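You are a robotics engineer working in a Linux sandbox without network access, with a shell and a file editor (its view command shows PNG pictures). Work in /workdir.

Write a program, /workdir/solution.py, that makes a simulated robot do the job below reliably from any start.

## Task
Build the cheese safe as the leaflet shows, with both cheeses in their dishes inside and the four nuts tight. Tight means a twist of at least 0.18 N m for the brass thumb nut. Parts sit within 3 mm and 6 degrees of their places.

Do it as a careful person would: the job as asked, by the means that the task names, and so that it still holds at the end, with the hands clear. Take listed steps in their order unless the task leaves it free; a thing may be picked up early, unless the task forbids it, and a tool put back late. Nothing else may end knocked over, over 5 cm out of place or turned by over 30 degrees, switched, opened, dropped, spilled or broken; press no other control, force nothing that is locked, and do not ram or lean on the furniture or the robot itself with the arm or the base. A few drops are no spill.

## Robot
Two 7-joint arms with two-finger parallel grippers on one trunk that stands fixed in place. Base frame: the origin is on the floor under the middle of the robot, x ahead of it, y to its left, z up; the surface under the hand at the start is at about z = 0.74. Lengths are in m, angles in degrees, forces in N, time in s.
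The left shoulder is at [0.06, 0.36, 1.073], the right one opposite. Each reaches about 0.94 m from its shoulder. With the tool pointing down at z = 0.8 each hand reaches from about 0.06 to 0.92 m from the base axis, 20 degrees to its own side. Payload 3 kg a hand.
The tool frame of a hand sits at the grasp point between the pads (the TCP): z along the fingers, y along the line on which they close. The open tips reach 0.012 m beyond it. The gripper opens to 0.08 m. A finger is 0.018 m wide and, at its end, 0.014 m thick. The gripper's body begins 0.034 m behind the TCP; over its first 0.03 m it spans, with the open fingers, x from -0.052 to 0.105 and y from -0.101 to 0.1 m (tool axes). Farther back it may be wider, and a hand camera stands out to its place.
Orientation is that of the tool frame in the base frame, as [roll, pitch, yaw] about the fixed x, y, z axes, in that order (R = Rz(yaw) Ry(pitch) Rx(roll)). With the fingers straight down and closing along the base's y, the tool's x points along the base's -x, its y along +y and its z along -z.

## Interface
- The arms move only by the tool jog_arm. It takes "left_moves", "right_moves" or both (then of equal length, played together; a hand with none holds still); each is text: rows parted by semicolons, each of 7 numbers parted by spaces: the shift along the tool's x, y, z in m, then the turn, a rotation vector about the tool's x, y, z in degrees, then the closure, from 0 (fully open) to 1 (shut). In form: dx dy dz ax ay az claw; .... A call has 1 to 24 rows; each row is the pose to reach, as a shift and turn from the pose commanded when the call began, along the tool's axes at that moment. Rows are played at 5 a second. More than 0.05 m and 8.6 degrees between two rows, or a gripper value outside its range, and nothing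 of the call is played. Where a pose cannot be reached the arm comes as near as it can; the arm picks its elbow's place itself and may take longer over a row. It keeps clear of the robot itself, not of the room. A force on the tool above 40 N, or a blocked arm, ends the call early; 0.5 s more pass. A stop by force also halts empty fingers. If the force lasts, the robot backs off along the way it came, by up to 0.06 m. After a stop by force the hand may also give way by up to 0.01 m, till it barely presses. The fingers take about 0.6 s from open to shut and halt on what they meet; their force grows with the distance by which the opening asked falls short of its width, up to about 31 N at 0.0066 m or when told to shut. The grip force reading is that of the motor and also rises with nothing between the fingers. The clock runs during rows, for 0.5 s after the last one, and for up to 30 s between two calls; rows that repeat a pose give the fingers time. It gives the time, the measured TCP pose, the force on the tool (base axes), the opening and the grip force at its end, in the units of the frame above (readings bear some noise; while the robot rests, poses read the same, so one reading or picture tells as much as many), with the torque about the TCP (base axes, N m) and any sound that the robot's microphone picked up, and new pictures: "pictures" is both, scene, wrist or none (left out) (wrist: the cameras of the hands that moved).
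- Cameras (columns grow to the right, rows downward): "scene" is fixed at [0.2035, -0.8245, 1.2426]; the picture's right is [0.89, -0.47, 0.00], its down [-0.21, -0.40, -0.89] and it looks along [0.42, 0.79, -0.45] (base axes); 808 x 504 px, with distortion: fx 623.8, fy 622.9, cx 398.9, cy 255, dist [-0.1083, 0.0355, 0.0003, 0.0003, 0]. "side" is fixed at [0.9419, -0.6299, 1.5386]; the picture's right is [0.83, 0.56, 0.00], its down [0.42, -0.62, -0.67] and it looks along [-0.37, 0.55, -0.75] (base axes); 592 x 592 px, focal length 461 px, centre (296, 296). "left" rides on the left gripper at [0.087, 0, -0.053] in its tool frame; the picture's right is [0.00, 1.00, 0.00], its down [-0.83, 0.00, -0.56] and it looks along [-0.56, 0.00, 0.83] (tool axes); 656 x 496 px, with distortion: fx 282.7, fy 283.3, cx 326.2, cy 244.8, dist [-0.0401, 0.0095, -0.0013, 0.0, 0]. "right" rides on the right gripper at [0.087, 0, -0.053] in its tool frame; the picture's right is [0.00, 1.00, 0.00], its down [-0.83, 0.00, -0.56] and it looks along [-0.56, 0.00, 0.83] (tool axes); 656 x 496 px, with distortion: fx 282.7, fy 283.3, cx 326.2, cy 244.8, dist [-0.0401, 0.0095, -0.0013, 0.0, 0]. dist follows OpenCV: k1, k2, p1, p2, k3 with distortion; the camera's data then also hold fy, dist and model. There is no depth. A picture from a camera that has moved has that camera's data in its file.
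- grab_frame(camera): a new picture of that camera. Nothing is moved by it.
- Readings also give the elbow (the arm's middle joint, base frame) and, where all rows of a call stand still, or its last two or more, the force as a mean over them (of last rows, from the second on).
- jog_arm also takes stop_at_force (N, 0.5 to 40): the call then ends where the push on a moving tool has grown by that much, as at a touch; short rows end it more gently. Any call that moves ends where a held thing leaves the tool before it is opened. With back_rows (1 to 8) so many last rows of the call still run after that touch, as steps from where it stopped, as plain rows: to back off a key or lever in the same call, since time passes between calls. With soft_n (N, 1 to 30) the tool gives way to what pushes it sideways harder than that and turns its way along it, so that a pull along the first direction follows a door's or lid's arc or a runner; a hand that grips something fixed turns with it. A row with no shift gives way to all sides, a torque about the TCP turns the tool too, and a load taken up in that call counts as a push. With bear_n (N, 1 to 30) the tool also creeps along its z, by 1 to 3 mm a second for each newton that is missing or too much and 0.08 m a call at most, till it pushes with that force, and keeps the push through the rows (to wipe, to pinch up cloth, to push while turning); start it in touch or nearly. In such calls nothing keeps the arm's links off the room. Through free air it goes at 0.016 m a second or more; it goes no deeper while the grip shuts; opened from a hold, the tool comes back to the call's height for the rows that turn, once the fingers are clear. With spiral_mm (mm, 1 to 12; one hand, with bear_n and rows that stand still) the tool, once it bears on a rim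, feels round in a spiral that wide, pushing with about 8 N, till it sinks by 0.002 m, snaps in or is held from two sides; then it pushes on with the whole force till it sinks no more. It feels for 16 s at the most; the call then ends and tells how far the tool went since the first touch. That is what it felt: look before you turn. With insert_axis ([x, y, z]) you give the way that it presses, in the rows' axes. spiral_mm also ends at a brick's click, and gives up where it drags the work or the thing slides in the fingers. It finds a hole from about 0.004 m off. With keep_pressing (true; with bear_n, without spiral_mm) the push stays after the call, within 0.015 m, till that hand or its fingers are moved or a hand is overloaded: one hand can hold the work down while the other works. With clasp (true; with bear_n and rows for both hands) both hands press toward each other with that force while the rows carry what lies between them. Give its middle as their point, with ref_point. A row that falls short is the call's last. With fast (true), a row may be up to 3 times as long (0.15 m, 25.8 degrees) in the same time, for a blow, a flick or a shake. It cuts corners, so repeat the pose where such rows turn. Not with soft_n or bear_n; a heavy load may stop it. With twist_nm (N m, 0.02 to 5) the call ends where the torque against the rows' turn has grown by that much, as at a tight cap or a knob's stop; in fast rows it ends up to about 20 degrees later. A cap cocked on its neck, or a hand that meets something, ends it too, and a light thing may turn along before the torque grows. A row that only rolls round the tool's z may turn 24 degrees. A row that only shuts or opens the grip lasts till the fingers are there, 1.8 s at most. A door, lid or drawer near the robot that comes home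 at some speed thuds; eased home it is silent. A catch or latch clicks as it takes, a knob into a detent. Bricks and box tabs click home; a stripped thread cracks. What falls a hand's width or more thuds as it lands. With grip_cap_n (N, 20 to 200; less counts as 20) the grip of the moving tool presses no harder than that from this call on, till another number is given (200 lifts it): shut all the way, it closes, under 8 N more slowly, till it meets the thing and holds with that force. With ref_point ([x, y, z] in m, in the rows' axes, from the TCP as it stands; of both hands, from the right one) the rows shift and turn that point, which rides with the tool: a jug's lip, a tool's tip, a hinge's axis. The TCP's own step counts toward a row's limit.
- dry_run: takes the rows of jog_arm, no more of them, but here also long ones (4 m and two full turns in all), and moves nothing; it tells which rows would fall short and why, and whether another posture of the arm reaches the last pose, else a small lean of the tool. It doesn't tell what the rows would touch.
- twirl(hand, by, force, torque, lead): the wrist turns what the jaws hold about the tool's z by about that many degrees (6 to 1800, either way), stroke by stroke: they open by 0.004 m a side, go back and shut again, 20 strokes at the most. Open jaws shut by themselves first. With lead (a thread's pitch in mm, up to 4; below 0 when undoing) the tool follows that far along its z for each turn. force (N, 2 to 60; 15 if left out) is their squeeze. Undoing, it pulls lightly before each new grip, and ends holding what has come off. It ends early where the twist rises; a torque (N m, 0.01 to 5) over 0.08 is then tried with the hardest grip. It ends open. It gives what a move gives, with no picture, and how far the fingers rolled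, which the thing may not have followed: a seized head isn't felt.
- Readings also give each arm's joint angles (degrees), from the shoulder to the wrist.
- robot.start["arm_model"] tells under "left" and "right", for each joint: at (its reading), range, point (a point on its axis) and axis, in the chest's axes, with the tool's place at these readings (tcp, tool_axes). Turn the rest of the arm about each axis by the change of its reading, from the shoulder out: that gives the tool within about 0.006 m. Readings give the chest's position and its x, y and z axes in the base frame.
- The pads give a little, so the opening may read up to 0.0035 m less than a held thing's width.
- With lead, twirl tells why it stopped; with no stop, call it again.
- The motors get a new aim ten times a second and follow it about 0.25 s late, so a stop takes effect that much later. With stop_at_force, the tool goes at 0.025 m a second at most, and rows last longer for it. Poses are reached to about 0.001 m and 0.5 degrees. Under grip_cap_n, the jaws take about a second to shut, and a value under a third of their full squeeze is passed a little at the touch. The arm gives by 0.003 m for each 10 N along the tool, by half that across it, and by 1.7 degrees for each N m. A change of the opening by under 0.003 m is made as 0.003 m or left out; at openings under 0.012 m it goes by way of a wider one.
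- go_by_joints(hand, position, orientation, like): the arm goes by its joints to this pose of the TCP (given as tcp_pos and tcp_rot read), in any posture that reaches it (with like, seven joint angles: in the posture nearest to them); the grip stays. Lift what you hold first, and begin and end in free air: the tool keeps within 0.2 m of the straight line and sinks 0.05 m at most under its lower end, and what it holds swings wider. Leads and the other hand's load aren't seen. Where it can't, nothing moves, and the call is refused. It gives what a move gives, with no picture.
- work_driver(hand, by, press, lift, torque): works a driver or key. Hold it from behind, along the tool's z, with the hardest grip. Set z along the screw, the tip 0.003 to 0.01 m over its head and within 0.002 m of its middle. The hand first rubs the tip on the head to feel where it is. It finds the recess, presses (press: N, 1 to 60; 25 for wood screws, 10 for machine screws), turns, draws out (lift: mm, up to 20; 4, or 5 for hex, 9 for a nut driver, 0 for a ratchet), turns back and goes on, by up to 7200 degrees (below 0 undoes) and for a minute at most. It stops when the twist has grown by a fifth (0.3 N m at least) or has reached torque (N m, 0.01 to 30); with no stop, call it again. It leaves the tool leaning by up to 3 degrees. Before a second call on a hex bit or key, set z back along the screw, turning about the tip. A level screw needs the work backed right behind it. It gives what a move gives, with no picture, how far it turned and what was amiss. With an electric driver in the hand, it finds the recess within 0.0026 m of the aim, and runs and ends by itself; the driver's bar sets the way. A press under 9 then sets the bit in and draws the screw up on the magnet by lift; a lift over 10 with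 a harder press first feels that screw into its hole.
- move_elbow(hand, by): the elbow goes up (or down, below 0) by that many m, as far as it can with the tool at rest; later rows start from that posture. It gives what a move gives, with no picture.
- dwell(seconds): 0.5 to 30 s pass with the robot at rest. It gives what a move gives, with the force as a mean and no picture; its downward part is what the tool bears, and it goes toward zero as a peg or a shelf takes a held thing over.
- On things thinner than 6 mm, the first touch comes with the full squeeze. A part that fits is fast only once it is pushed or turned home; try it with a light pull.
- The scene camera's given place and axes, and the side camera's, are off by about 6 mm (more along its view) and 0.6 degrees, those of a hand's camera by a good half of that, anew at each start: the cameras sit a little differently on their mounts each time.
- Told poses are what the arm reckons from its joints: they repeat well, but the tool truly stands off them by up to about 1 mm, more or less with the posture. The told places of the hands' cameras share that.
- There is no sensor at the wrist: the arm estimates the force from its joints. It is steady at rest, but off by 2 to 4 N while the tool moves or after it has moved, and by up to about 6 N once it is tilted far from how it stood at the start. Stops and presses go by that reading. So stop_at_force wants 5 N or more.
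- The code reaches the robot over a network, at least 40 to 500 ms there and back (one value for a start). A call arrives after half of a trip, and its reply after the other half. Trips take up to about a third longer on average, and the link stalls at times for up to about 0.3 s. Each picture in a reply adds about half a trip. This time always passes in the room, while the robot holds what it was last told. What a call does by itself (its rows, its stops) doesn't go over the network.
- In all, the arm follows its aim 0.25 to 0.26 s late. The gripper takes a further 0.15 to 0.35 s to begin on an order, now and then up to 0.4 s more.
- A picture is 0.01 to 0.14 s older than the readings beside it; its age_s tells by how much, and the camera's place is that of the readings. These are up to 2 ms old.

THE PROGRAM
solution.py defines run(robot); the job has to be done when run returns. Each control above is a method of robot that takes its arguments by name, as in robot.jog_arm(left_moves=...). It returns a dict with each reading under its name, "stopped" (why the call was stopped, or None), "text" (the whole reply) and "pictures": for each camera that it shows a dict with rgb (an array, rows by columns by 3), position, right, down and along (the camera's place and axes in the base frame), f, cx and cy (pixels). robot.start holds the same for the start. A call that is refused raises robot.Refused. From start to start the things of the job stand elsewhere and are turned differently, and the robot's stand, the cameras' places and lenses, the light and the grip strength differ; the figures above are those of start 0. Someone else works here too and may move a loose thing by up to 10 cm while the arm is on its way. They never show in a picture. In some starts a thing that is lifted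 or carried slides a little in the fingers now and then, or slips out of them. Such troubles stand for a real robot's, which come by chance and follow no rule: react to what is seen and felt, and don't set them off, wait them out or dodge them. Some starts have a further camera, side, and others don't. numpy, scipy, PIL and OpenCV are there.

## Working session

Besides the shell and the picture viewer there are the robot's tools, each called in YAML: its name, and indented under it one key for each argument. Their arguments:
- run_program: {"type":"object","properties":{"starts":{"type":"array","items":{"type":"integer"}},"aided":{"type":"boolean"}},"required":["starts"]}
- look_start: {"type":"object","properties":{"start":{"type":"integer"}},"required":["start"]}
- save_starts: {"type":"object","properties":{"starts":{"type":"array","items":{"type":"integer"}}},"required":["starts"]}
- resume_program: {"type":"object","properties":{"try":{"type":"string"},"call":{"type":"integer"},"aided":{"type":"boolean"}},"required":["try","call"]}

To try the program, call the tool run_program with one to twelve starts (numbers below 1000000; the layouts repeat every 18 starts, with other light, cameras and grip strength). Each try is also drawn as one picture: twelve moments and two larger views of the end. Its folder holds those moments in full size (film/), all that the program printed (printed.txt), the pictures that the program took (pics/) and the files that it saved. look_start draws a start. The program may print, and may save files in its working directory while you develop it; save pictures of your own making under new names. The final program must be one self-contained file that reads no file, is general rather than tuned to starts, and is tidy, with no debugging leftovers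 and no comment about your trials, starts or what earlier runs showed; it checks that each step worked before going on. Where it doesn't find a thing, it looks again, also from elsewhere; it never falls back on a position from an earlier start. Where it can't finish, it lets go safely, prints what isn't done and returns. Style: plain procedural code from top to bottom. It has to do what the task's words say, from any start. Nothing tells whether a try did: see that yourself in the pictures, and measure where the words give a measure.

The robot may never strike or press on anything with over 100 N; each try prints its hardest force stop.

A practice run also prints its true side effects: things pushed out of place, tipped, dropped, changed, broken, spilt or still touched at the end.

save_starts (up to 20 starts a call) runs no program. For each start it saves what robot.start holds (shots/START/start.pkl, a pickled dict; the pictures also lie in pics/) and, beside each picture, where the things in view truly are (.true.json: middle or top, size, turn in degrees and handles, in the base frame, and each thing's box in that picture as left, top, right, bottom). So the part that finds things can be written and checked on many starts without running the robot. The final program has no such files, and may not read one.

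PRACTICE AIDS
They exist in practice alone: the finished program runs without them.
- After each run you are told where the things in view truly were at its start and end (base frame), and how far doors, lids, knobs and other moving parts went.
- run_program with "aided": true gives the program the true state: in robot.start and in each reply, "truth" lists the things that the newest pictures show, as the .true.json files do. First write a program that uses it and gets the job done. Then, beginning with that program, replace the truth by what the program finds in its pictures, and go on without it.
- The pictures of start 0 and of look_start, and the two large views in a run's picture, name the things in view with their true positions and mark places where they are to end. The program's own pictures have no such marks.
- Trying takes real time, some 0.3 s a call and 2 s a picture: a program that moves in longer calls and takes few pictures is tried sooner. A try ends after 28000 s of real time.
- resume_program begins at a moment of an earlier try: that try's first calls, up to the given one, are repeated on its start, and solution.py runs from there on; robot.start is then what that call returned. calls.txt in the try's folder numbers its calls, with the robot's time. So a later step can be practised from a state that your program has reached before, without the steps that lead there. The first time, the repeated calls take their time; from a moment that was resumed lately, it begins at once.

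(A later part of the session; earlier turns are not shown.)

```bash
cd /workdir && wc -l src/*.py && cat dev/build.sh && cat src/a_head.py src/b_motion.py
```

```text
  150 src/a_head.py
  188 src/b_motion.py
  216 src/c_vision.py
  114 src/d_shapes.py
  195 src/e_search.py
  122 src/f_survey.py
  184 src/g_plan.py
  378 src/h_handle.py
   37 src/z_run.py
 1584 total
#!/bin/bash
# build.sh            -> clean solution.py
# build.sh dev [checkpoint.pkl] [extra.py] -> with dev tail
cd /workdir; cat src/*.py > solution.py
if [ "$1" = dev ]; then cat dev/tail.py >> solution.py; shift
 for a in "$@"; do case $a in
  *.pkl) python3 -c "import sys,base64,zlib;print('RESUME=%r'%base64.b64encode(zlib.compress(open('$a','rb').read())).decode())" >> solution.py;;
  *.py) cat $a >> solution.py;; esac; done
fi
python3 -m py_compile solution.py && wc -l solution.py
"""Builds the cheese safe: cheeses, corner posts, back board, gauze panels, roof and thumb nuts."""
import itertools

import cv2
import numpy as np
from scipy import ndimage
from scipy.spatial.transform import Rotation

HANDS = ("left", "right")
SIDE = {"left": 1, "right": -1}
OTHER = {"left": "right", "right": "left"}
UP = np.array([0.0, 0.0, 1.0])

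# Sizes of the kit (m). Heights of the safe count from the table.
TABLE, NEAREST_END = 0.74, 0.47
PLATE_HALF, PLATE_EDGE, PLATE_TOP, SILL_TOP = 0.1, 0.0203, 0.022, 0.028
DISH_RADIUS, DISH_FLOOR, DISH_RIM = 0.033, 0.024, 0.03
ROD_OFFSET, ROD_RADIUS, ROD_TOP = 0.082, 0.003, 0.147
CORNERS = ROD_OFFSET * np.array([(1, 1, 0), (-1, 1, 0), (-1, -1, 0), (1, -1, 0)])
POST_HALF, POST_LENGTH, POST_PITCH = 0.012, 0.1, 0.058
PANEL_HALF, PANEL_THICK, PANEL_HEIGHT, PANEL_PITCH = 0.074, 0.006, 0.093, 0.048
HOLDER_FLOOR = 0.012
ROOF_HALF, ROOF_THICK, ROOF_HOLE, ROOF_TOP = 0.103, 0.01, 0.0043, 0.132
HANDLE_HALF, HANDLE_THICK, HANDLE_HEIGHT = 0.035, 0.016, 0.026
CHEESE_RADIUS, CHEESE_HEIGHT = 0.0272, 0.038
CHEESE_PROFILE = np.array([(0, 0), (0.0238, -0.0002), (0.0271, -0.005), (0.0271, -0.0338), (0.0246, -0.0378), (0, -0.038)])
LEAFLET_HALF, LEAFLET_HEIGHT, LEAFLET_LEAN = 0.21, 0.3, 30
NUT_RADIUS, NUT_HOLE, NUT_HEIGHT, NUT_KNURL = 0.0132, 0.0033, 0.016, 0.011
NUT_THREAD, NUT_PITCH = 0.007, 0.001

# The arm.
UPPER_ARM, FOREARM, FOREARM_SKEW, WRIST_OFFSET, WRIST_TO_TCP = 0.3266, 0.3928, 0.2116, 0.088, 0.207
OPEN = 0.08
TRAVEL_HEIGHT = TABLE + 0.28

# How the colour changes from outside an outline to inside it (red, green, blue).
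GREEN = (-0.7, 0.7, 0.0)
NOT_GREEN = (0.7, -0.7, 0.0)
WHITE = (0.0, 0.0, 1.0)
GREY = (-0.7, 0.0, 0.7)
LIGHT = (0.58, 0.58, 0.58)
DARK = (-0.58, -0.58, -0.58)
ANY = (0.0, 0.0, 0.0)
# Pictures are balanced so that the table top has this colour.
WOOD = np.array([1.0, 0.74, 0.46])

# What the program knows: the robot, its last reply, the hands' state and the things found.
now = {}


# ---------------------------------------------------------------- poses (4 x 4 matrices) and boxes

def pose_of(position, yaw=0.0):
    pose = np.eye(4)
    pose[:3, :3] = Rotation.from_euler("z", yaw, degrees=True).as_matrix()
    pose[:3, 3] = position
    return pose


def nudge(step):
    """The pose made of a shift (m) and a rotation vector (radians)."""
    pose = np.eye(4)
    pose[:3, :3] = Rotation.from_rotvec(step[3:]).as_matrix()
    pose[:3, 3] = step[:3]
    return pose


def inverse(pose):
    return np.linalg.inv(pose)


def apply(pose, points):
    return np.asarray(points, float) @ pose[:3, :3].T + pose[:3, 3]


def shifted(pose, shift):
    return pose_of(shift) @ pose


def yaw_of(pose):
    return np.degrees(np.arctan2(pose[1, 0], pose[0, 0]))


def heading(pose):
    """The yaw of the tool, as tool_pose counts it."""
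    return np.degrees(np.arctan2(-pose[0, 1], pose[1, 1]))


def lean_of(pose):
    return np.degrees(np.arccos(min(1.0, abs(pose[2, 2]))))


def distance(a, b):
    return np.linalg.norm(a[:3, 3] - b[:3, 3])


def gap(a, b):
    """The level distance between two poses."""
    return np.linalg.norm(a[:2, 3] - b[:2, 3])


def wrap(angle, period=360.0):
    return (angle + period / 2) % period - period / 2


def unit(vectors):
    return vectors / np.maximum(np.linalg.norm(vectors, axis=-1, keepdims=True), 1e-12)


def tool_pose(position, yaw, tilt=0.0, lean=0.0):
    """Fingers down. At yaw 0 the camera is on the robot's side and a tilt points the fingers ahead."""
    turn = Rotation.from_euler("ZYX", [yaw, -tilt, lean], degrees=True).as_matrix()
    pose = pose_of(position)
    pose[:3, :3] = turn @ np.diag([-1.0, 1.0, -1.0])
    return pose


def box(pose, low, high):
    low, high = np.array(low, float), np.array(high, float)
    return pose @ pose_of((low + high) / 2), (high - low) / 2


def box_distance(solid, points):
    outside = np.abs(apply(inverse(solid[0]), points)) - solid[1]
    return np.linalg.norm(np.maximum(outside, 0), axis=-1) + np.minimum(outside.max(axis=-1), 0)


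def floor_distance(solids, points):
    """The level distance from points to the nearest of some upright boxes."""
    least = np.full(points.shape[:-1], 9.0)
    for frame, half in solids:
        if lean_of(frame) < 10:
            least = np.minimum(least, box_distance((frame, half + UP), points))
    return least


def hidden(eye, points, solids, margin):
    """Which points lie behind one of the boxes, these grown by the margin."""
    blocked = np.zeros(points.shape[:-1], bool)
    for frame, half in solids:
        back = inverse(frame)
        start = apply(back, eye)
        rays = apply(back, points) - start
        rays[np.abs(rays) < 1e-9] = 1e-9
        first, second = (-half - margin - start) / rays, (half + margin - start) / rays
        enter, leave = np.minimum(first, second).max(axis=-1), np.maximum(first, second).min(axis=-1)
        blocked |= (enter < leave) & (enter < 1) & (leave > 0)
    return blocked


# ---------------------------------------------------------------- moving the arms

def tool(hand):
    pose = pose_of(now["reply"][hand + "_tcp_pos"])
    pose[:3, :3] = Rotation.from_euler("xyz", now["reply"][hand + "_tcp_rot"], degrees=True).as_matrix()
    return pose


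def width(hand):
    return now["reply"][hand + "_gripper_width"]


def force(hand):
    return np.array(now["reply"][hand + "_ft_force"])


def bearing(hand, position):
    """The direction in which a point lies from the shoulder."""
    way = position[:2] - now["shoulder"][hand][:2]
    return np.degrees(np.arctan2(way[1], way[0]))


def wrist_turn(hand, pose):
    """How far the last joint is from the middle of its range at this pose."""
    return wrap(heading(pose) - bearing(hand, pose[:3, 3]) + 45 * SIDE[hand])


def line_to(hand, start, goal, stride, turn):
    """Poses along a straight line. The wrist turns the way that its range allows."""
    swing = (wrist_turn(hand, goal) - wrist_turn(hand, start)
             + wrap(bearing(hand, goal[:3, 3]) - bearing(hand, start[:3, 3])))
    rest = Rotation.from_matrix(start[:3, :3].T @ pose_of((0, 0, 0), -swing)[:3, :3] @ goal[:3, :3]).as_rotvec()
    shift = goal[:3, 3] - start[:3, 3]
    count = int(np.ceil(max(np.linalg.norm(shift) / stride, np.hypot(swing, np.degrees(np.linalg.norm(rest))) / turn,
                            1e-6)))
    poses = []
    for share in np.arange(1, count + 1) / count:
        pose = pose_of(start[:3, 3] + share * shift, share * swing)
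        pose[:3, :3] = pose[:3, :3] @ start[:3, :3] @ Rotation.from_rotvec(share * rest).as_matrix()
        poses.append(pose)
    return poses


def rows_text(hand, start, poses):
    rows = []
    for pose in poses:
        step = inverse(start) @ pose
        turn = Rotation.from_matrix(step[:3, :3]).as_rotvec(degrees=True)
        rows.append(" ".join("%.5f" % value for value in (*step[:3, 3], *turn, 1 - now["opening"][hand] / OPEN)))
    return ";".join(rows)


def play(paths, **options):
    """Plays a list of poses for each hand given. Returns False if the robot stopped early or fell short."""
    count = max(len(path) for path in paths.values())
    paths = {hand: path + path[-1:] * (count - len(path)) for hand, path in paths.items()}
    starts = {hand: tool(hand) for hand in paths}
    for first in range(0, count, 20):
        rows = {hand + "_moves": rows_text(hand, starts[hand], path[first:first + 20]) for hand, path in paths.items()}
        now["reply"] = now["robot"].jog_arm(**rows, **options)
        starts = {hand: path[min(first + 20, count) - 1] for hand, path in paths.items()}
        stopped = now["reply"]["stopped"] or ""
        short = not stopped and any(distance(tool(hand), pose) > 0.015 for hand, pose in starts.items())
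        if short or "blocked" in stopped:
            now["hindered"].update(paths)
        if short or stopped:
            return False
    return True


def move(hand, *goals, stride=0.045, settle=0, **options):
    """Goes through the goals in straight lines."""
    path = [tool(hand)]
    for goal in goals:
        path += line_to(hand, path[-1], goal, stride, 8.0)
    return play({hand: path[1:] + path[-1:] * settle}, **options)


def move_both(goals, settle=0):
    paths = {hand: line_to(hand, tool(hand), goal, 0.045, 8.0) for hand, goal in goals.items()}
    return play({hand: path + path[-1:] * settle for hand, path in paths.items()})


def set_fingers(hand, opening, **options):
    now["opening"][hand] = opening
    return play({hand: [tool(hand)] * 3}, **options)


def raised(pose, height):
    return shifted(pose, (0, 0, max(0.0, height - pose[2, 3])))


def off_the_walls(pose):
    """The pose, drawn in from the table's ends, where a wall may stand."""
    y = pose[1, 3]
    return shifted(pose, (0, np.clip(y, 0.15 - now["ends"]["right"], now["ends"]["left"] - 0.15) - y, 0))


def rest_pose(hand):
    return off_the_walls(tool_pose((0.42, 0.44 * SIDE[hand], TABLE + 0.37), 0))


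def forearm_at(hand, pose):
    """The wrist and the forearm's direction with the elbow up, and by how much the arm could stretch further."""
    shoulder, axis = now["shoulder"][hand], pose[:3, 2]
    flange = pose[:3, 3] - WRIST_TO_TCP * axis
    forearm = flange - shoulder
    for _ in range(2):
        wrist = flange - WRIST_OFFSET * unit(forearm - forearm @ axis * axis)
        span = np.linalg.norm(wrist - shoulder)
        along = (wrist - shoulder) / span
        bend = FOREARM_SKEW + np.arccos(min(1.0, (span ** 2 + FOREARM ** 2 - UPPER_ARM ** 2) / (2 * span * FOREARM)))
        forearm = np.cos(bend) * along - np.sin(bend) * unit(UP - along[2] * along)
    return wrist, forearm, UPPER_ARM + FOREARM - span


def spare_reach(hand, pose):
    return forearm_at(hand, pose)[2]


def within_reach(hand, pose, spare=0.01):
    """The pose, drawn toward the shoulder if need be."""
    for _ in range(4):
        lack = max(0.0, spare - spare_reach(hand, pose))
        pose = shifted(pose, lack * unit((now["shoulder"][hand] - pose[:3, 3]) * (1, 1, 0)))
    return pose


def arm_balls(hand, pose, opening):
    """Fingers, hand, camera, wrist and forearm as balls: their middles and their radii."""
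    balls = [(0, sign * (opening / 2 + out), z, radius) for sign in (1, -1)
             for out, z, radius in ((0.007, 0.002, 0.009), (0.011, -0.012, 0.011), (0.015, -0.026, 0.013))]
    balls += [(0, y, z, 0.024) for y in np.linspace(-0.08, 0.08, 9) for z in (-0.058, -0.09)]
    balls += [(-0.034, 0, -0.056, 0.022), (0.091, 0, -0.067, 0.024), (0.055, 0, -0.09, 0.02), (0, 0, -0.135, 0.05),
              (0, 0, -0.185, 0.07), (0, 0, -0.24, 0.065)]
    balls = np.array(balls)
    wrist, forearm, _ = forearm_at(hand, pose)
    axes = np.array([forearm, unit(np.cross(forearm, pose[:3, 2]))])
    arm = np.array([(0, 0, 0.06), (0, 0.078, 0.064), (-0.075, 0.08, 0.05), (-0.14, 0.06, 0.055), (-0.21, 0.02, 0.065),
                    (-0.29, 0, 0.065)])
    return np.vstack([apply(pose, balls[:, :3]), wrist + arm[:, :2] @ axes]), np.r_[balls[:, 3], arm[:, 2]]


def clearances(hand, poses, openings, solids):
    """How far each of the arm's balls is from the table and the boxes, at each pose."""
    middles, radii = (np.array(values) for values in zip(*map(arm_balls, [hand] * len(poses), poses, openings)))
    return np.min([middles[..., 2] - TABLE] + [box_distance(solid, middles) for solid in solids], 0) - radii


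def straighten(hand):
    """Brings an elbow that has wandered aside back up, with the hand high over the table."""
    if abs(now["reply"][hand + "_joint angles"][2]) < 40:
        return
    move(hand, within_reach(hand, raised(tool(hand), TRAVEL_HEIGHT + 0.05)))
    position, side = tool(hand)[:3, 3], SIDE[hand]
    posture = [-side * bearing(hand, position), 0, 0, 120, 0, 55, side * wrist_turn(hand, tool(hand)) - 45]
    try:
        now["reply"] = now["robot"].go_by_joints(hand=hand, position=position.tolist(), like=np.array(posture).tolist(),
                                                 orientation=now["reply"][hand + "_tcp_rot"])
    except now["robot"].Refused:
        now["reply"] = now["robot"].move_elbow(hand=hand, by=0.2)


def go_over(hand, goal, load=None):
    """Goes to the goal over everything on the table. The load is points, in the tool's frame, of what it carries."""
    if load is None:
        straighten(hand)
    for height in TRAVEL_HEIGHT + 0.03 * np.arange(5):
        ends = [within_reach(hand, raised(pose, height)) for pose in (tool(hand), goal)]
        path = line_to(hand, *ends, 0.03, 8.0)
        carried = np.array([apply(pose, [(0, 0, 0)] if load is None else load) for pose in path])
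        if (clearances(hand, path, [OPEN] * len(path), now["fixtures"]).min() > 0.02
                and all(box_distance(solid, carried).min() > 0.03 for solid in now["fixtures"])):
            break
    return move(hand, *ends, goal, settle=1)


def rest(hand):
    if gap(tool(hand), rest_pose(hand)) > 0.02:
        go_over(hand, rest_pose(hand))


def travel(hand, goal, load=None):
    """Sends the other arm to its resting place, then goes to the goal."""
    rest(OTHER[hand])
    return go_over(hand, goal, load)
```

```bash
cd /workdir && cat src/c_vision.py src/d_shapes.py
```

```text
# ---------------------------------------------------------------- pictures

def camera_pose(picture):
    pose = pose_of(picture["position"])
    pose[:3, :3] = Rotation.from_matrix(np.stack([picture[axis] for axis in ("right", "down", "along")], 1)).as_matrix()
    return pose


def view_of(name, picture):
    view = {"name": name, "rgb": cv2.GaussianBlur(picture["rgb"].astype(np.float32), (0, 0), 0.7) * now["balance"][name],
            "focal": np.array([picture["f"], picture.get("fy", picture["f"])]),
            "centre": np.array([picture["cx"], picture["cy"]]), "dist": picture.get("dist", np.zeros(5)),
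            "told": camera_pose(picture), "solids": []}
    if name in HANDS:
        frame, half = tool(name), width(name) / 2
        view["tool"] = frame
        view["solids"] = [box(frame, (-0.022, -0.105, -0.11), (0.022, 0.105, -0.033))]
        for flip in (frame, frame @ pose_of((0, 0, 0), 180)):
            view["solids"] += [box(flip, (-0.009, half, -0.01), (0.009, half + 0.016, 0.012)),
                               box(flip, (-0.01, half + 0.004, -0.018), (0.01, half + 0.021, -0.004)),
                               box(flip, (-0.011, half + 0.004, -0.036), (0.011, half + 0.028, -0.016))]
    return view


def look(name):
    return view_of(name, now["robot"].grab_frame(camera=name)["pictures"][name])


def eye_of(view):
    return view["tool"] @ now["mount"][view["name"]] if "tool" in view else view["told"]


def project(view, eye, points):
    """Pixels of the points, and whether they lie in the picture."""
    local = apply(inverse(eye), points)
    flat = local[..., :2] / np.maximum(local[..., 2:], 1e-3)
    x, y = flat[..., 0], flat[..., 1]
    k1, k2, p1, p2, _ = view["dist"]
    r2 = x * x + y * y
    radial = 1 + k1 * r2 + k2 * r2 * r2
    bent = np.stack([x * radial + 2 * p1 * x * y + p2 * (r2 + 2 * x * x),
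                     y * radial + p1 * (r2 + 2 * y * y) + 2 * p2 * x * y], -1)
    pixels = np.clip(bent * view["focal"] + view["centre"], -5000, 5000)
    inside = (pixels > 3).all(-1) & (pixels < np.array(view["rgb"].shape[1::-1]) - 4).all(-1)
    return pixels, inside & (local[..., 2] > 0.02) & (r2 < 3)


def sample(view, pixels, method=cv2.INTER_LINEAR):
    """Colours at a two-dimensional array of pixels."""
    return cv2.remap(view["rgb"], pixels.astype(np.float32), None, method, borderMode=cv2.BORDER_REPLICATE)


def colours_at(view, points):
    """Colours at a two-dimensional array of points, and which of these points lie in the picture."""
    pixels, inside = project(view, eye_of(view), points)
    return sample(view, pixels), inside


def greenness(colours):
    """1 on the kit's green paint, 0 on wood, brass and white."""
    red, green = colours[..., 0], colours[..., 1]
    return np.clip((green - red) / (green + red + 10) / 0.08, 0, 1)


def paleness(colours):
    """1 on white, grey and green, 0 on wood, brass and cheese."""
    return np.clip((colours[..., 2] / (colours[..., 0] + 3) - 0.56) / 0.14, 0, 1)


def woodness(colours):
    return (np.abs(colours / (colours[..., :1] + 1) - WOOD)[..., 1:] < (0.08, 0.11)).all(-1)


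# ---------------------------------------------------------------- fitting outlines to pictures
# An outline is an array with a row for each point: place, direction along it, direction out of it, colour change.

def edge(start, end, out, change, count):
    start, end = np.array(start, float), np.array(end, float)
    points = start + (np.arange(count)[:, None] + 0.5) / count * (end - start)
    return np.hstack([points, np.tile(np.r_[unit(end - start), out, change], (count, 1))])


def ring(centre, radius, change, count):
    angles = np.arange(count) * 2 * np.pi / count
    out = np.stack([np.cos(angles), np.sin(angles), 0 * angles], 1)
    return np.hstack([centre + radius * out, np.cross(UP, out), out, np.tile(change, (count, 1))])


def facing(outline, eye):
    return ((eye - outline[:, :3]) * outline[:, 6:9]).sum(1) > 0


def flanks(eye, centre, radius, low, high, change, count):
    """The two sides of an upright cylinder as the eye sees them."""
    toward = (eye - (*centre, 0)) * (1, 1, 0)
    away = np.linalg.norm(toward)
    if away < 1.5 * radius + 0.2 * (eye[2] - high):
        return np.zeros((0, 12))
    toward, cosine = toward / away, radius / away
    outs = [cosine * toward + sign * np.sqrt(1 - cosine ** 2) * np.cross(UP, toward) for sign in (1, -1)]
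    return np.vstack([edge((*centre, low) + radius * out, (*centre, high) + radius * out, out, change, count)
                      for out in outs])


def block(eye, low, high, change, spacing, inner=ANY):
    """The edges of a box that the eye sees: its contour with the given change, the others with the inner one."""
    corners, parts = np.array([low, high], float), []
    for axis, ends in itertools.product(range(3), itertools.product((0, 1), repeat=2)):
        across = [(axis + 1) % 3, (axis + 2) % 3]
        start, end, out = corners[0].copy(), corners[1].copy(), np.zeros(3)
        start[across] = end[across] = corners[ends, across]
        out[across] = np.array(ends) * 2 - 1
        seen = ((eye - start) * out)[across] > 0
        if seen.any():
            count = max(3, int((end[axis] - start[axis]) / spacing))
            trim = 0.001 * np.eye(3)[axis]
            parts.append(edge(start + trim, end - trim, out, inner if seen.all() else change, count))
    return np.vstack(parts)


def placed(pose, outline):
    turn = pose[:3, :3].T
    return np.hstack([apply(pose, outline[:, :3]), outline[:, 3:6] @ turn, outline[:, 6:9] @ turn, outline[:, 9:]])


def seen_outline(view, eye, shape, pose, solids):
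    """The points of the outline that the view shows, their pixels and their outward normals there."""
    outline = shape(apply(inverse(pose), eye[:3, 3]))
    world = placed(pose, outline)
    pixels, inside = project(view, eye, world[:, :3])
    inside &= ~hidden(eye[:3, 3], world[:, :3], view["solids"] + list(solids), 0.001)
    outline, world, pixels = outline[inside], world[inside], pixels[inside]
    normals = unit(project(view, eye, world[:, :3] + 1e-4 * world[:, 3:6])[0] - pixels)[:, ::-1] * (1, -1)
    outward = ((project(view, eye, world[:, :3] + 1e-4 * world[:, 6:9])[0] - pixels) * normals).sum(1)
    return outline, pixels, normals * np.where(outward < 0, -1, 1)[:, None]


def edge_strength(steps, changes):
    return np.where(changes.any(-1), (steps * changes).sum(-1), np.linalg.norm(steps, axis=-1))


def scan(views, shape, poses, shifts, solids=(), spread=1.3):
    """Of all the poses with all the shifts, the one at which most of the outline lies near edges (spread: pixels)."""
    scores = np.zeros((len(poses), len(shifts)))
    for view, (index, pose) in itertools.product(views, enumerate(poses)):
        eye = eye_of(view)
        outline, _, normals = seen_outline(view, eye, shape, pose, solids)
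        if len(outline):
            pixels = project(view, eye, apply(pose, outline[:, :3]) + shifts[:, None])[0]
            inner, outer = (sample(view, pixels + out * normals) for out in (-spread, spread))
            strength = edge_strength(inner - outer, outline[:, 9:]) / (3 + 0.06 * outer.mean(-1))
            scores[index] += np.tanh(np.maximum(strength, 0) ** 2).sum(1) / np.sqrt(len(outline))
    index, shift = np.unravel_index(np.argmax(scores), scores.shape)
    return shifted(poses[index], shifts[shift])


def match_edges(view, eye, shape, pose, reach, solids):
    """Looks across each point of the outline for its edge. Returns points, pixels found, normals and found flags."""
    outline, pixels, normals = seen_outline(view, eye, shape, pose, solids)
    if not len(outline):
        return outline[:, :3], pixels, normals, np.zeros(0, bool)
    offsets = np.arange(-reach - 1, reach + 1.01, 0.5)
    spots = pixels[:, None] + offsets[None, :, None] * normals[:, None]
    sideways = normals[:, None, ::-1] * (1, -1)
    profiles = sum(sample(view, spots + step * sideways, cv2.INTER_CUBIC) for step in (-1, 0, 1)) / 3
    strength = edge_strength(profiles[:, :-2] - profiles[:, 2:], outline[:, None, 9:])
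    before, middle, after = strength[:, :-2], strength[:, 1:-1], strength[:, 2:]
    offsets = offsets[2:-2]
    peaks = (middle >= before) & (middle >= after) & (middle > 1.0 + 0.015 * profiles[:, 2:-2].mean(2))
    best = np.argmax(peaks * np.sqrt(np.abs(middle)) * np.exp(-0.5 * (offsets / reach) ** 2), 1)
    before, middle, after, found = (values[np.arange(len(best)), best] for values in (before, middle, after, peaks))
    offset = offsets[best] + found * 0.25 * (before - after) / np.minimum(before - 2 * middle + after, -1e-6)
    return outline[:, :3], pixels + offset[:, None] * normals, normals, found


def fit(views, shape, pose, doubt, reaches=(8, 4, 2, 1.5), solids=(), calibrate=False):
    """Moves the pose till the shape's outline lies on the edges in the views.

    doubt tells how far the pose may be off: x, y, z in m, then roll, pitch, yaw in degrees. With calibrate, the
    camera's place on its hand is corrected as well, by the shape and by the fingers. Returns the pose and the share of
    the outline that was found.
    """
    doubt = np.r_[doubt[:3], np.radians(doubt[3:]), np.array([0.005] * 3 + [0.01] * 3) * calibrate]
    free = np.flatnonzero(doubt)
    state = np.zeros(12)

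    def sights(guess):
        """For each outline in each view: the view, the camera's pose, the shape and the shape's pose."""
        eyes = [eye_of(view) @ nudge(guess[6:]) for view in views]
        return ([(view, eye, shape, pose @ nudge(guess[:6])) for view, eye in zip(views, eyes)]
                + [(dict(view, solids=[]), eye, fingers_outline, view["tool"])
                   for view, eye in zip(views, eyes) if calibrate and reach < 6])

    def misses(guess):
        return np.concatenate([((project(view, eye, apply(place, points))[0] - pixels) * normals).sum(1)
                               for (view, eye, _, place), (points, pixels, normals, _) in zip(sights(guess), matches)])

    for reach in reaches:
        matches = [match_edges(*sight, reach, solids) for sight in sights(state)]
        found = np.concatenate([match[3] for match in matches])
        if found.sum() < 8:
            return pose, 0.0
        errors = misses(state)
        slopes = np.stack([(misses(state + 1e-5 * np.eye(12)[index]) - errors) / 1e-5 for index in free], 1)
        step = np.zeros(len(free))
        for scale in np.geomspace(reach, max(0.35, reach / 6), 8):
            weights = found / (1 + ((errors + slopes @ step) / scale) ** 2) ** 2
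            step = -np.linalg.solve(slopes.T @ (slopes * weights[:, None]) + np.diag(doubt[free] ** -2.0),
                                    slopes.T @ (weights * errors) + state[free] / doubt[free] ** 2)
        state[free] += step
    share = float(np.mean(found & (np.abs(misses(state)) < 0.8)))
    if calibrate:
        now["mount"][views[0]["name"]] = now["mount"][views[0]["name"]] @ nudge(state[6:])
    return pose @ nudge(state[:6]), share


# ---------------------------------------------------------------- the parts' outlines and bodies
# The base counts from the middle of its underside, with x along the dishes. Every other part counts from the middle
# of its top (the roof from that of its plate, with x along the handle). A post's grooves face its x and y.

def fingers_outline(eye):
    """The dark ends of the open fingers, in the tool's frame."""
    parts = []
    for sign in (1, -1):
        inner, outer = sign * (OPEN / 2 + 0.003), sign * (OPEN / 2 + 0.009)
        parts += [edge((0.009, inner, 0.0096), (0.009, outer, 0.0096), UP, DARK, 12),
                  edge((0.009, outer, 0.008), (0.009, outer, -0.005), (0, sign, 0), DARK, 12)]
    return np.vstack(parts)


def base_outline(eye):
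    parts = []
    for sign in (1, -1):
        rim = ring((sign * DISH_RADIUS, 0, DISH_RIM), DISH_RADIUS, WHITE, 48)
        parts.append(rim[np.abs(rim[:, 0]) > 0.004])
    for quarter in range(4):
        turn = pose_of((0, 0, 0), 90 * quarter)
        local = apply(inverse(turn), eye)
        side = [edge((PLATE_HALF, -0.097, PLATE_EDGE), (PLATE_HALF, 0.097, PLATE_EDGE), (1, 0, 0),
                     DARK if local[0] < PLATE_HALF else LIGHT, 24),
                flanks(local, (ROD_OFFSET, ROD_OFFSET), ROD_RADIUS, ROD_TOP - 0.014, ROD_TOP - 0.002, GREY, 6)]
        parts.append(placed(turn, np.vstack(side)))
    return np.vstack(parts)


def tips_outline(eye):
    """The rods' ends over the roof."""
    parts = []
    for corner in CORNERS:
        top = ring(corner + ROD_TOP * UP, ROD_RADIUS - 0.0007, NOT_GREEN, 10)
        parts += [top[~facing(top, eye)],
                  flanks(eye, corner[:2], ROD_RADIUS, ROD_TOP - 0.009, ROD_TOP - 0.001, NOT_GREEN, 8)]
    return np.vstack(parts)


def post_outline(eye):
    outline = block(eye, (-POST_HALF, -POST_HALF, -POST_LENGTH), (POST_HALF, POST_HALF, 0), GREEN, 0.0015)
    upright = np.abs(outline[:, 5]) > 0.5
    beside_groove = np.abs(outline[:, :2]).min(1) > 0.0055
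    return outline[np.where(upright, np.arange(len(outline)) % 4 == 0, beside_groove)]


def panel_outline(eye, change=GREEN):
    low, high = (-PANEL_HALF, -PANEL_THICK / 2, 0.0005 - PANEL_HEIGHT), (PANEL_HALF, PANEL_THICK / 2, -0.0005)
    outline = block(eye, low, high, change, 0.004)
    return np.vstack([outline] + [outline[np.abs(outline[:, 4]) > 0.5]] * 2)


def board_outline(eye):
    return panel_outline(eye, ANY)


def roof_outline(eye):
    parts = [block(eye, (-ROOF_HALF, -ROOF_HALF, -ROOF_THICK), (ROOF_HALF, ROOF_HALF, 0), GREEN, 0.006, LIGHT)]
    outline = np.vstack(parts + [ring(corner, ROOF_HOLE, DARK, 10) for corner in CORNERS])
    half = np.array([HANDLE_HALF - 0.0015, HANDLE_THICK / 2 - 0.0003, 0])
    handle = block(eye, -half, half + (HANDLE_HEIGHT - 0.0013) * UP, NOT_GREEN, 0.003)
    return np.vstack([outline[~hidden(eye, outline[:, :3], body("roof", np.eye(4))[1:], 0.001)],
                      handle[handle[:, 9:].any(1)]])


def cheese_outline(eye):
    """The edge of the top, and the contour of the rest."""
    parts = [flanks(eye, (0, 0), CHEESE_RADIUS, CHEESE_PROFILE[3, 1], CHEESE_PROFILE[2, 1], ANY, 6)]
    for index, (radius, height) in enumerate(CHEESE_PROFILE[1:-1]):
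        circle = ring((0, 0, height), radius, ANY, 60)
        above, below = (((eye - circle[:, :3]) * (run * UP - rise * circle[:, 6:9])).sum(1) > 0
                        for run, rise in np.diff(CHEESE_PROFILE[index:index + 3], axis=0))
        parts.append(circle[(above != below) | (above & (index == 0))])
    return np.vstack(parts)


def nut_outline(eye):
    foot = ring((0, 0, -NUT_KNURL), NUT_RADIUS, ANY, 32)
    return np.vstack([ring((0, 0, 0), NUT_RADIUS, ANY, 40), ring((0, 0, -0.0007), NUT_HOLE, DARK, 16),
                      foot[facing(foot, eye)], flanks(eye, (0, 0), NUT_RADIUS, -NUT_KNURL, 0, ANY, 6)])


OUTLINES = {"base": base_outline, "post": post_outline, "panel": panel_outline, "board": board_outline,
            "roof": roof_outline, "cheese": cheese_outline, "nut": nut_outline}
HEIGHTS = {"post": POST_LENGTH, "panel": PANEL_HEIGHT, "board": PANEL_HEIGHT, "roof": ROOF_THICK,
           "cheese": CHEESE_HEIGHT, "nut": NUT_HEIGHT}
HALVES = {"post": (POST_HALF, POST_HALF), "panel": (PANEL_HALF, PANEL_THICK / 2), "board": (PANEL_HALF, PANEL_THICK / 2),
          "roof": (ROOF_HALF, ROOF_HALF), "cheese": (CHEESE_RADIUS, CHEESE_RADIUS), "nut": (NUT_RADIUS, NUT_RADIUS)}


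def body(kind, pose):
    """The boxes that a part fills."""
    if kind == "base":
        rods = [box(pose @ pose_of(corner), (-ROD_RADIUS, -ROD_RADIUS, 0), (ROD_RADIUS, ROD_RADIUS, ROD_TOP))
                for corner in CORNERS]
        return [box(pose, (-PLATE_HALF, -PLATE_HALF, 0), (PLATE_HALF, PLATE_HALF, PLATE_TOP))] + rods
    if kind == "safe":
        return [box(pose, (-ROOF_HALF, -ROOF_HALF, 0), (ROOF_HALF, ROOF_HALF, ROD_TOP + 0.004))]
    if kind == "leaflet":
        sheet = pose @ nudge(np.radians([0, 0, 0, -LEAFLET_LEAN, 0, 0]))
        return [box(sheet, (-LEAFLET_HALF, 0, 0), (LEAFLET_HALF, 0.02, LEAFLET_HEIGHT)),
                box(pose, (-LEAFLET_HALF, 0, 0), (LEAFLET_HALF, 0.21, 0.005)),
                box(pose, (-LEAFLET_HALF, 0.1, 0), (LEAFLET_HALF, 0.21, 0.15))]
    if kind == "stand":
        return [box(pose, (-0.117, -0.027, -HOLDER_FLOOR - POST_LENGTH), (0.117, 0.027, -POST_LENGTH))]
    if kind == "rack":
        return [box(pose, (-0.092, -0.097, -HOLDER_FLOOR - PANEL_HEIGHT), (0.092, 0.097, 0.025 - PANEL_HEIGHT))]
    x, y = HALVES[kind]
    boxes = [box(pose, (-x, -y, -HEIGHTS[kind]), (x, y, 0))]
    if kind == "roof":
        boxes.append(box(pose, (-HANDLE_HALF, -HANDLE_THICK / 2, 0), (HANDLE_HALF, HANDLE_THICK / 2, HANDLE_HEIGHT)))
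    return boxes
```

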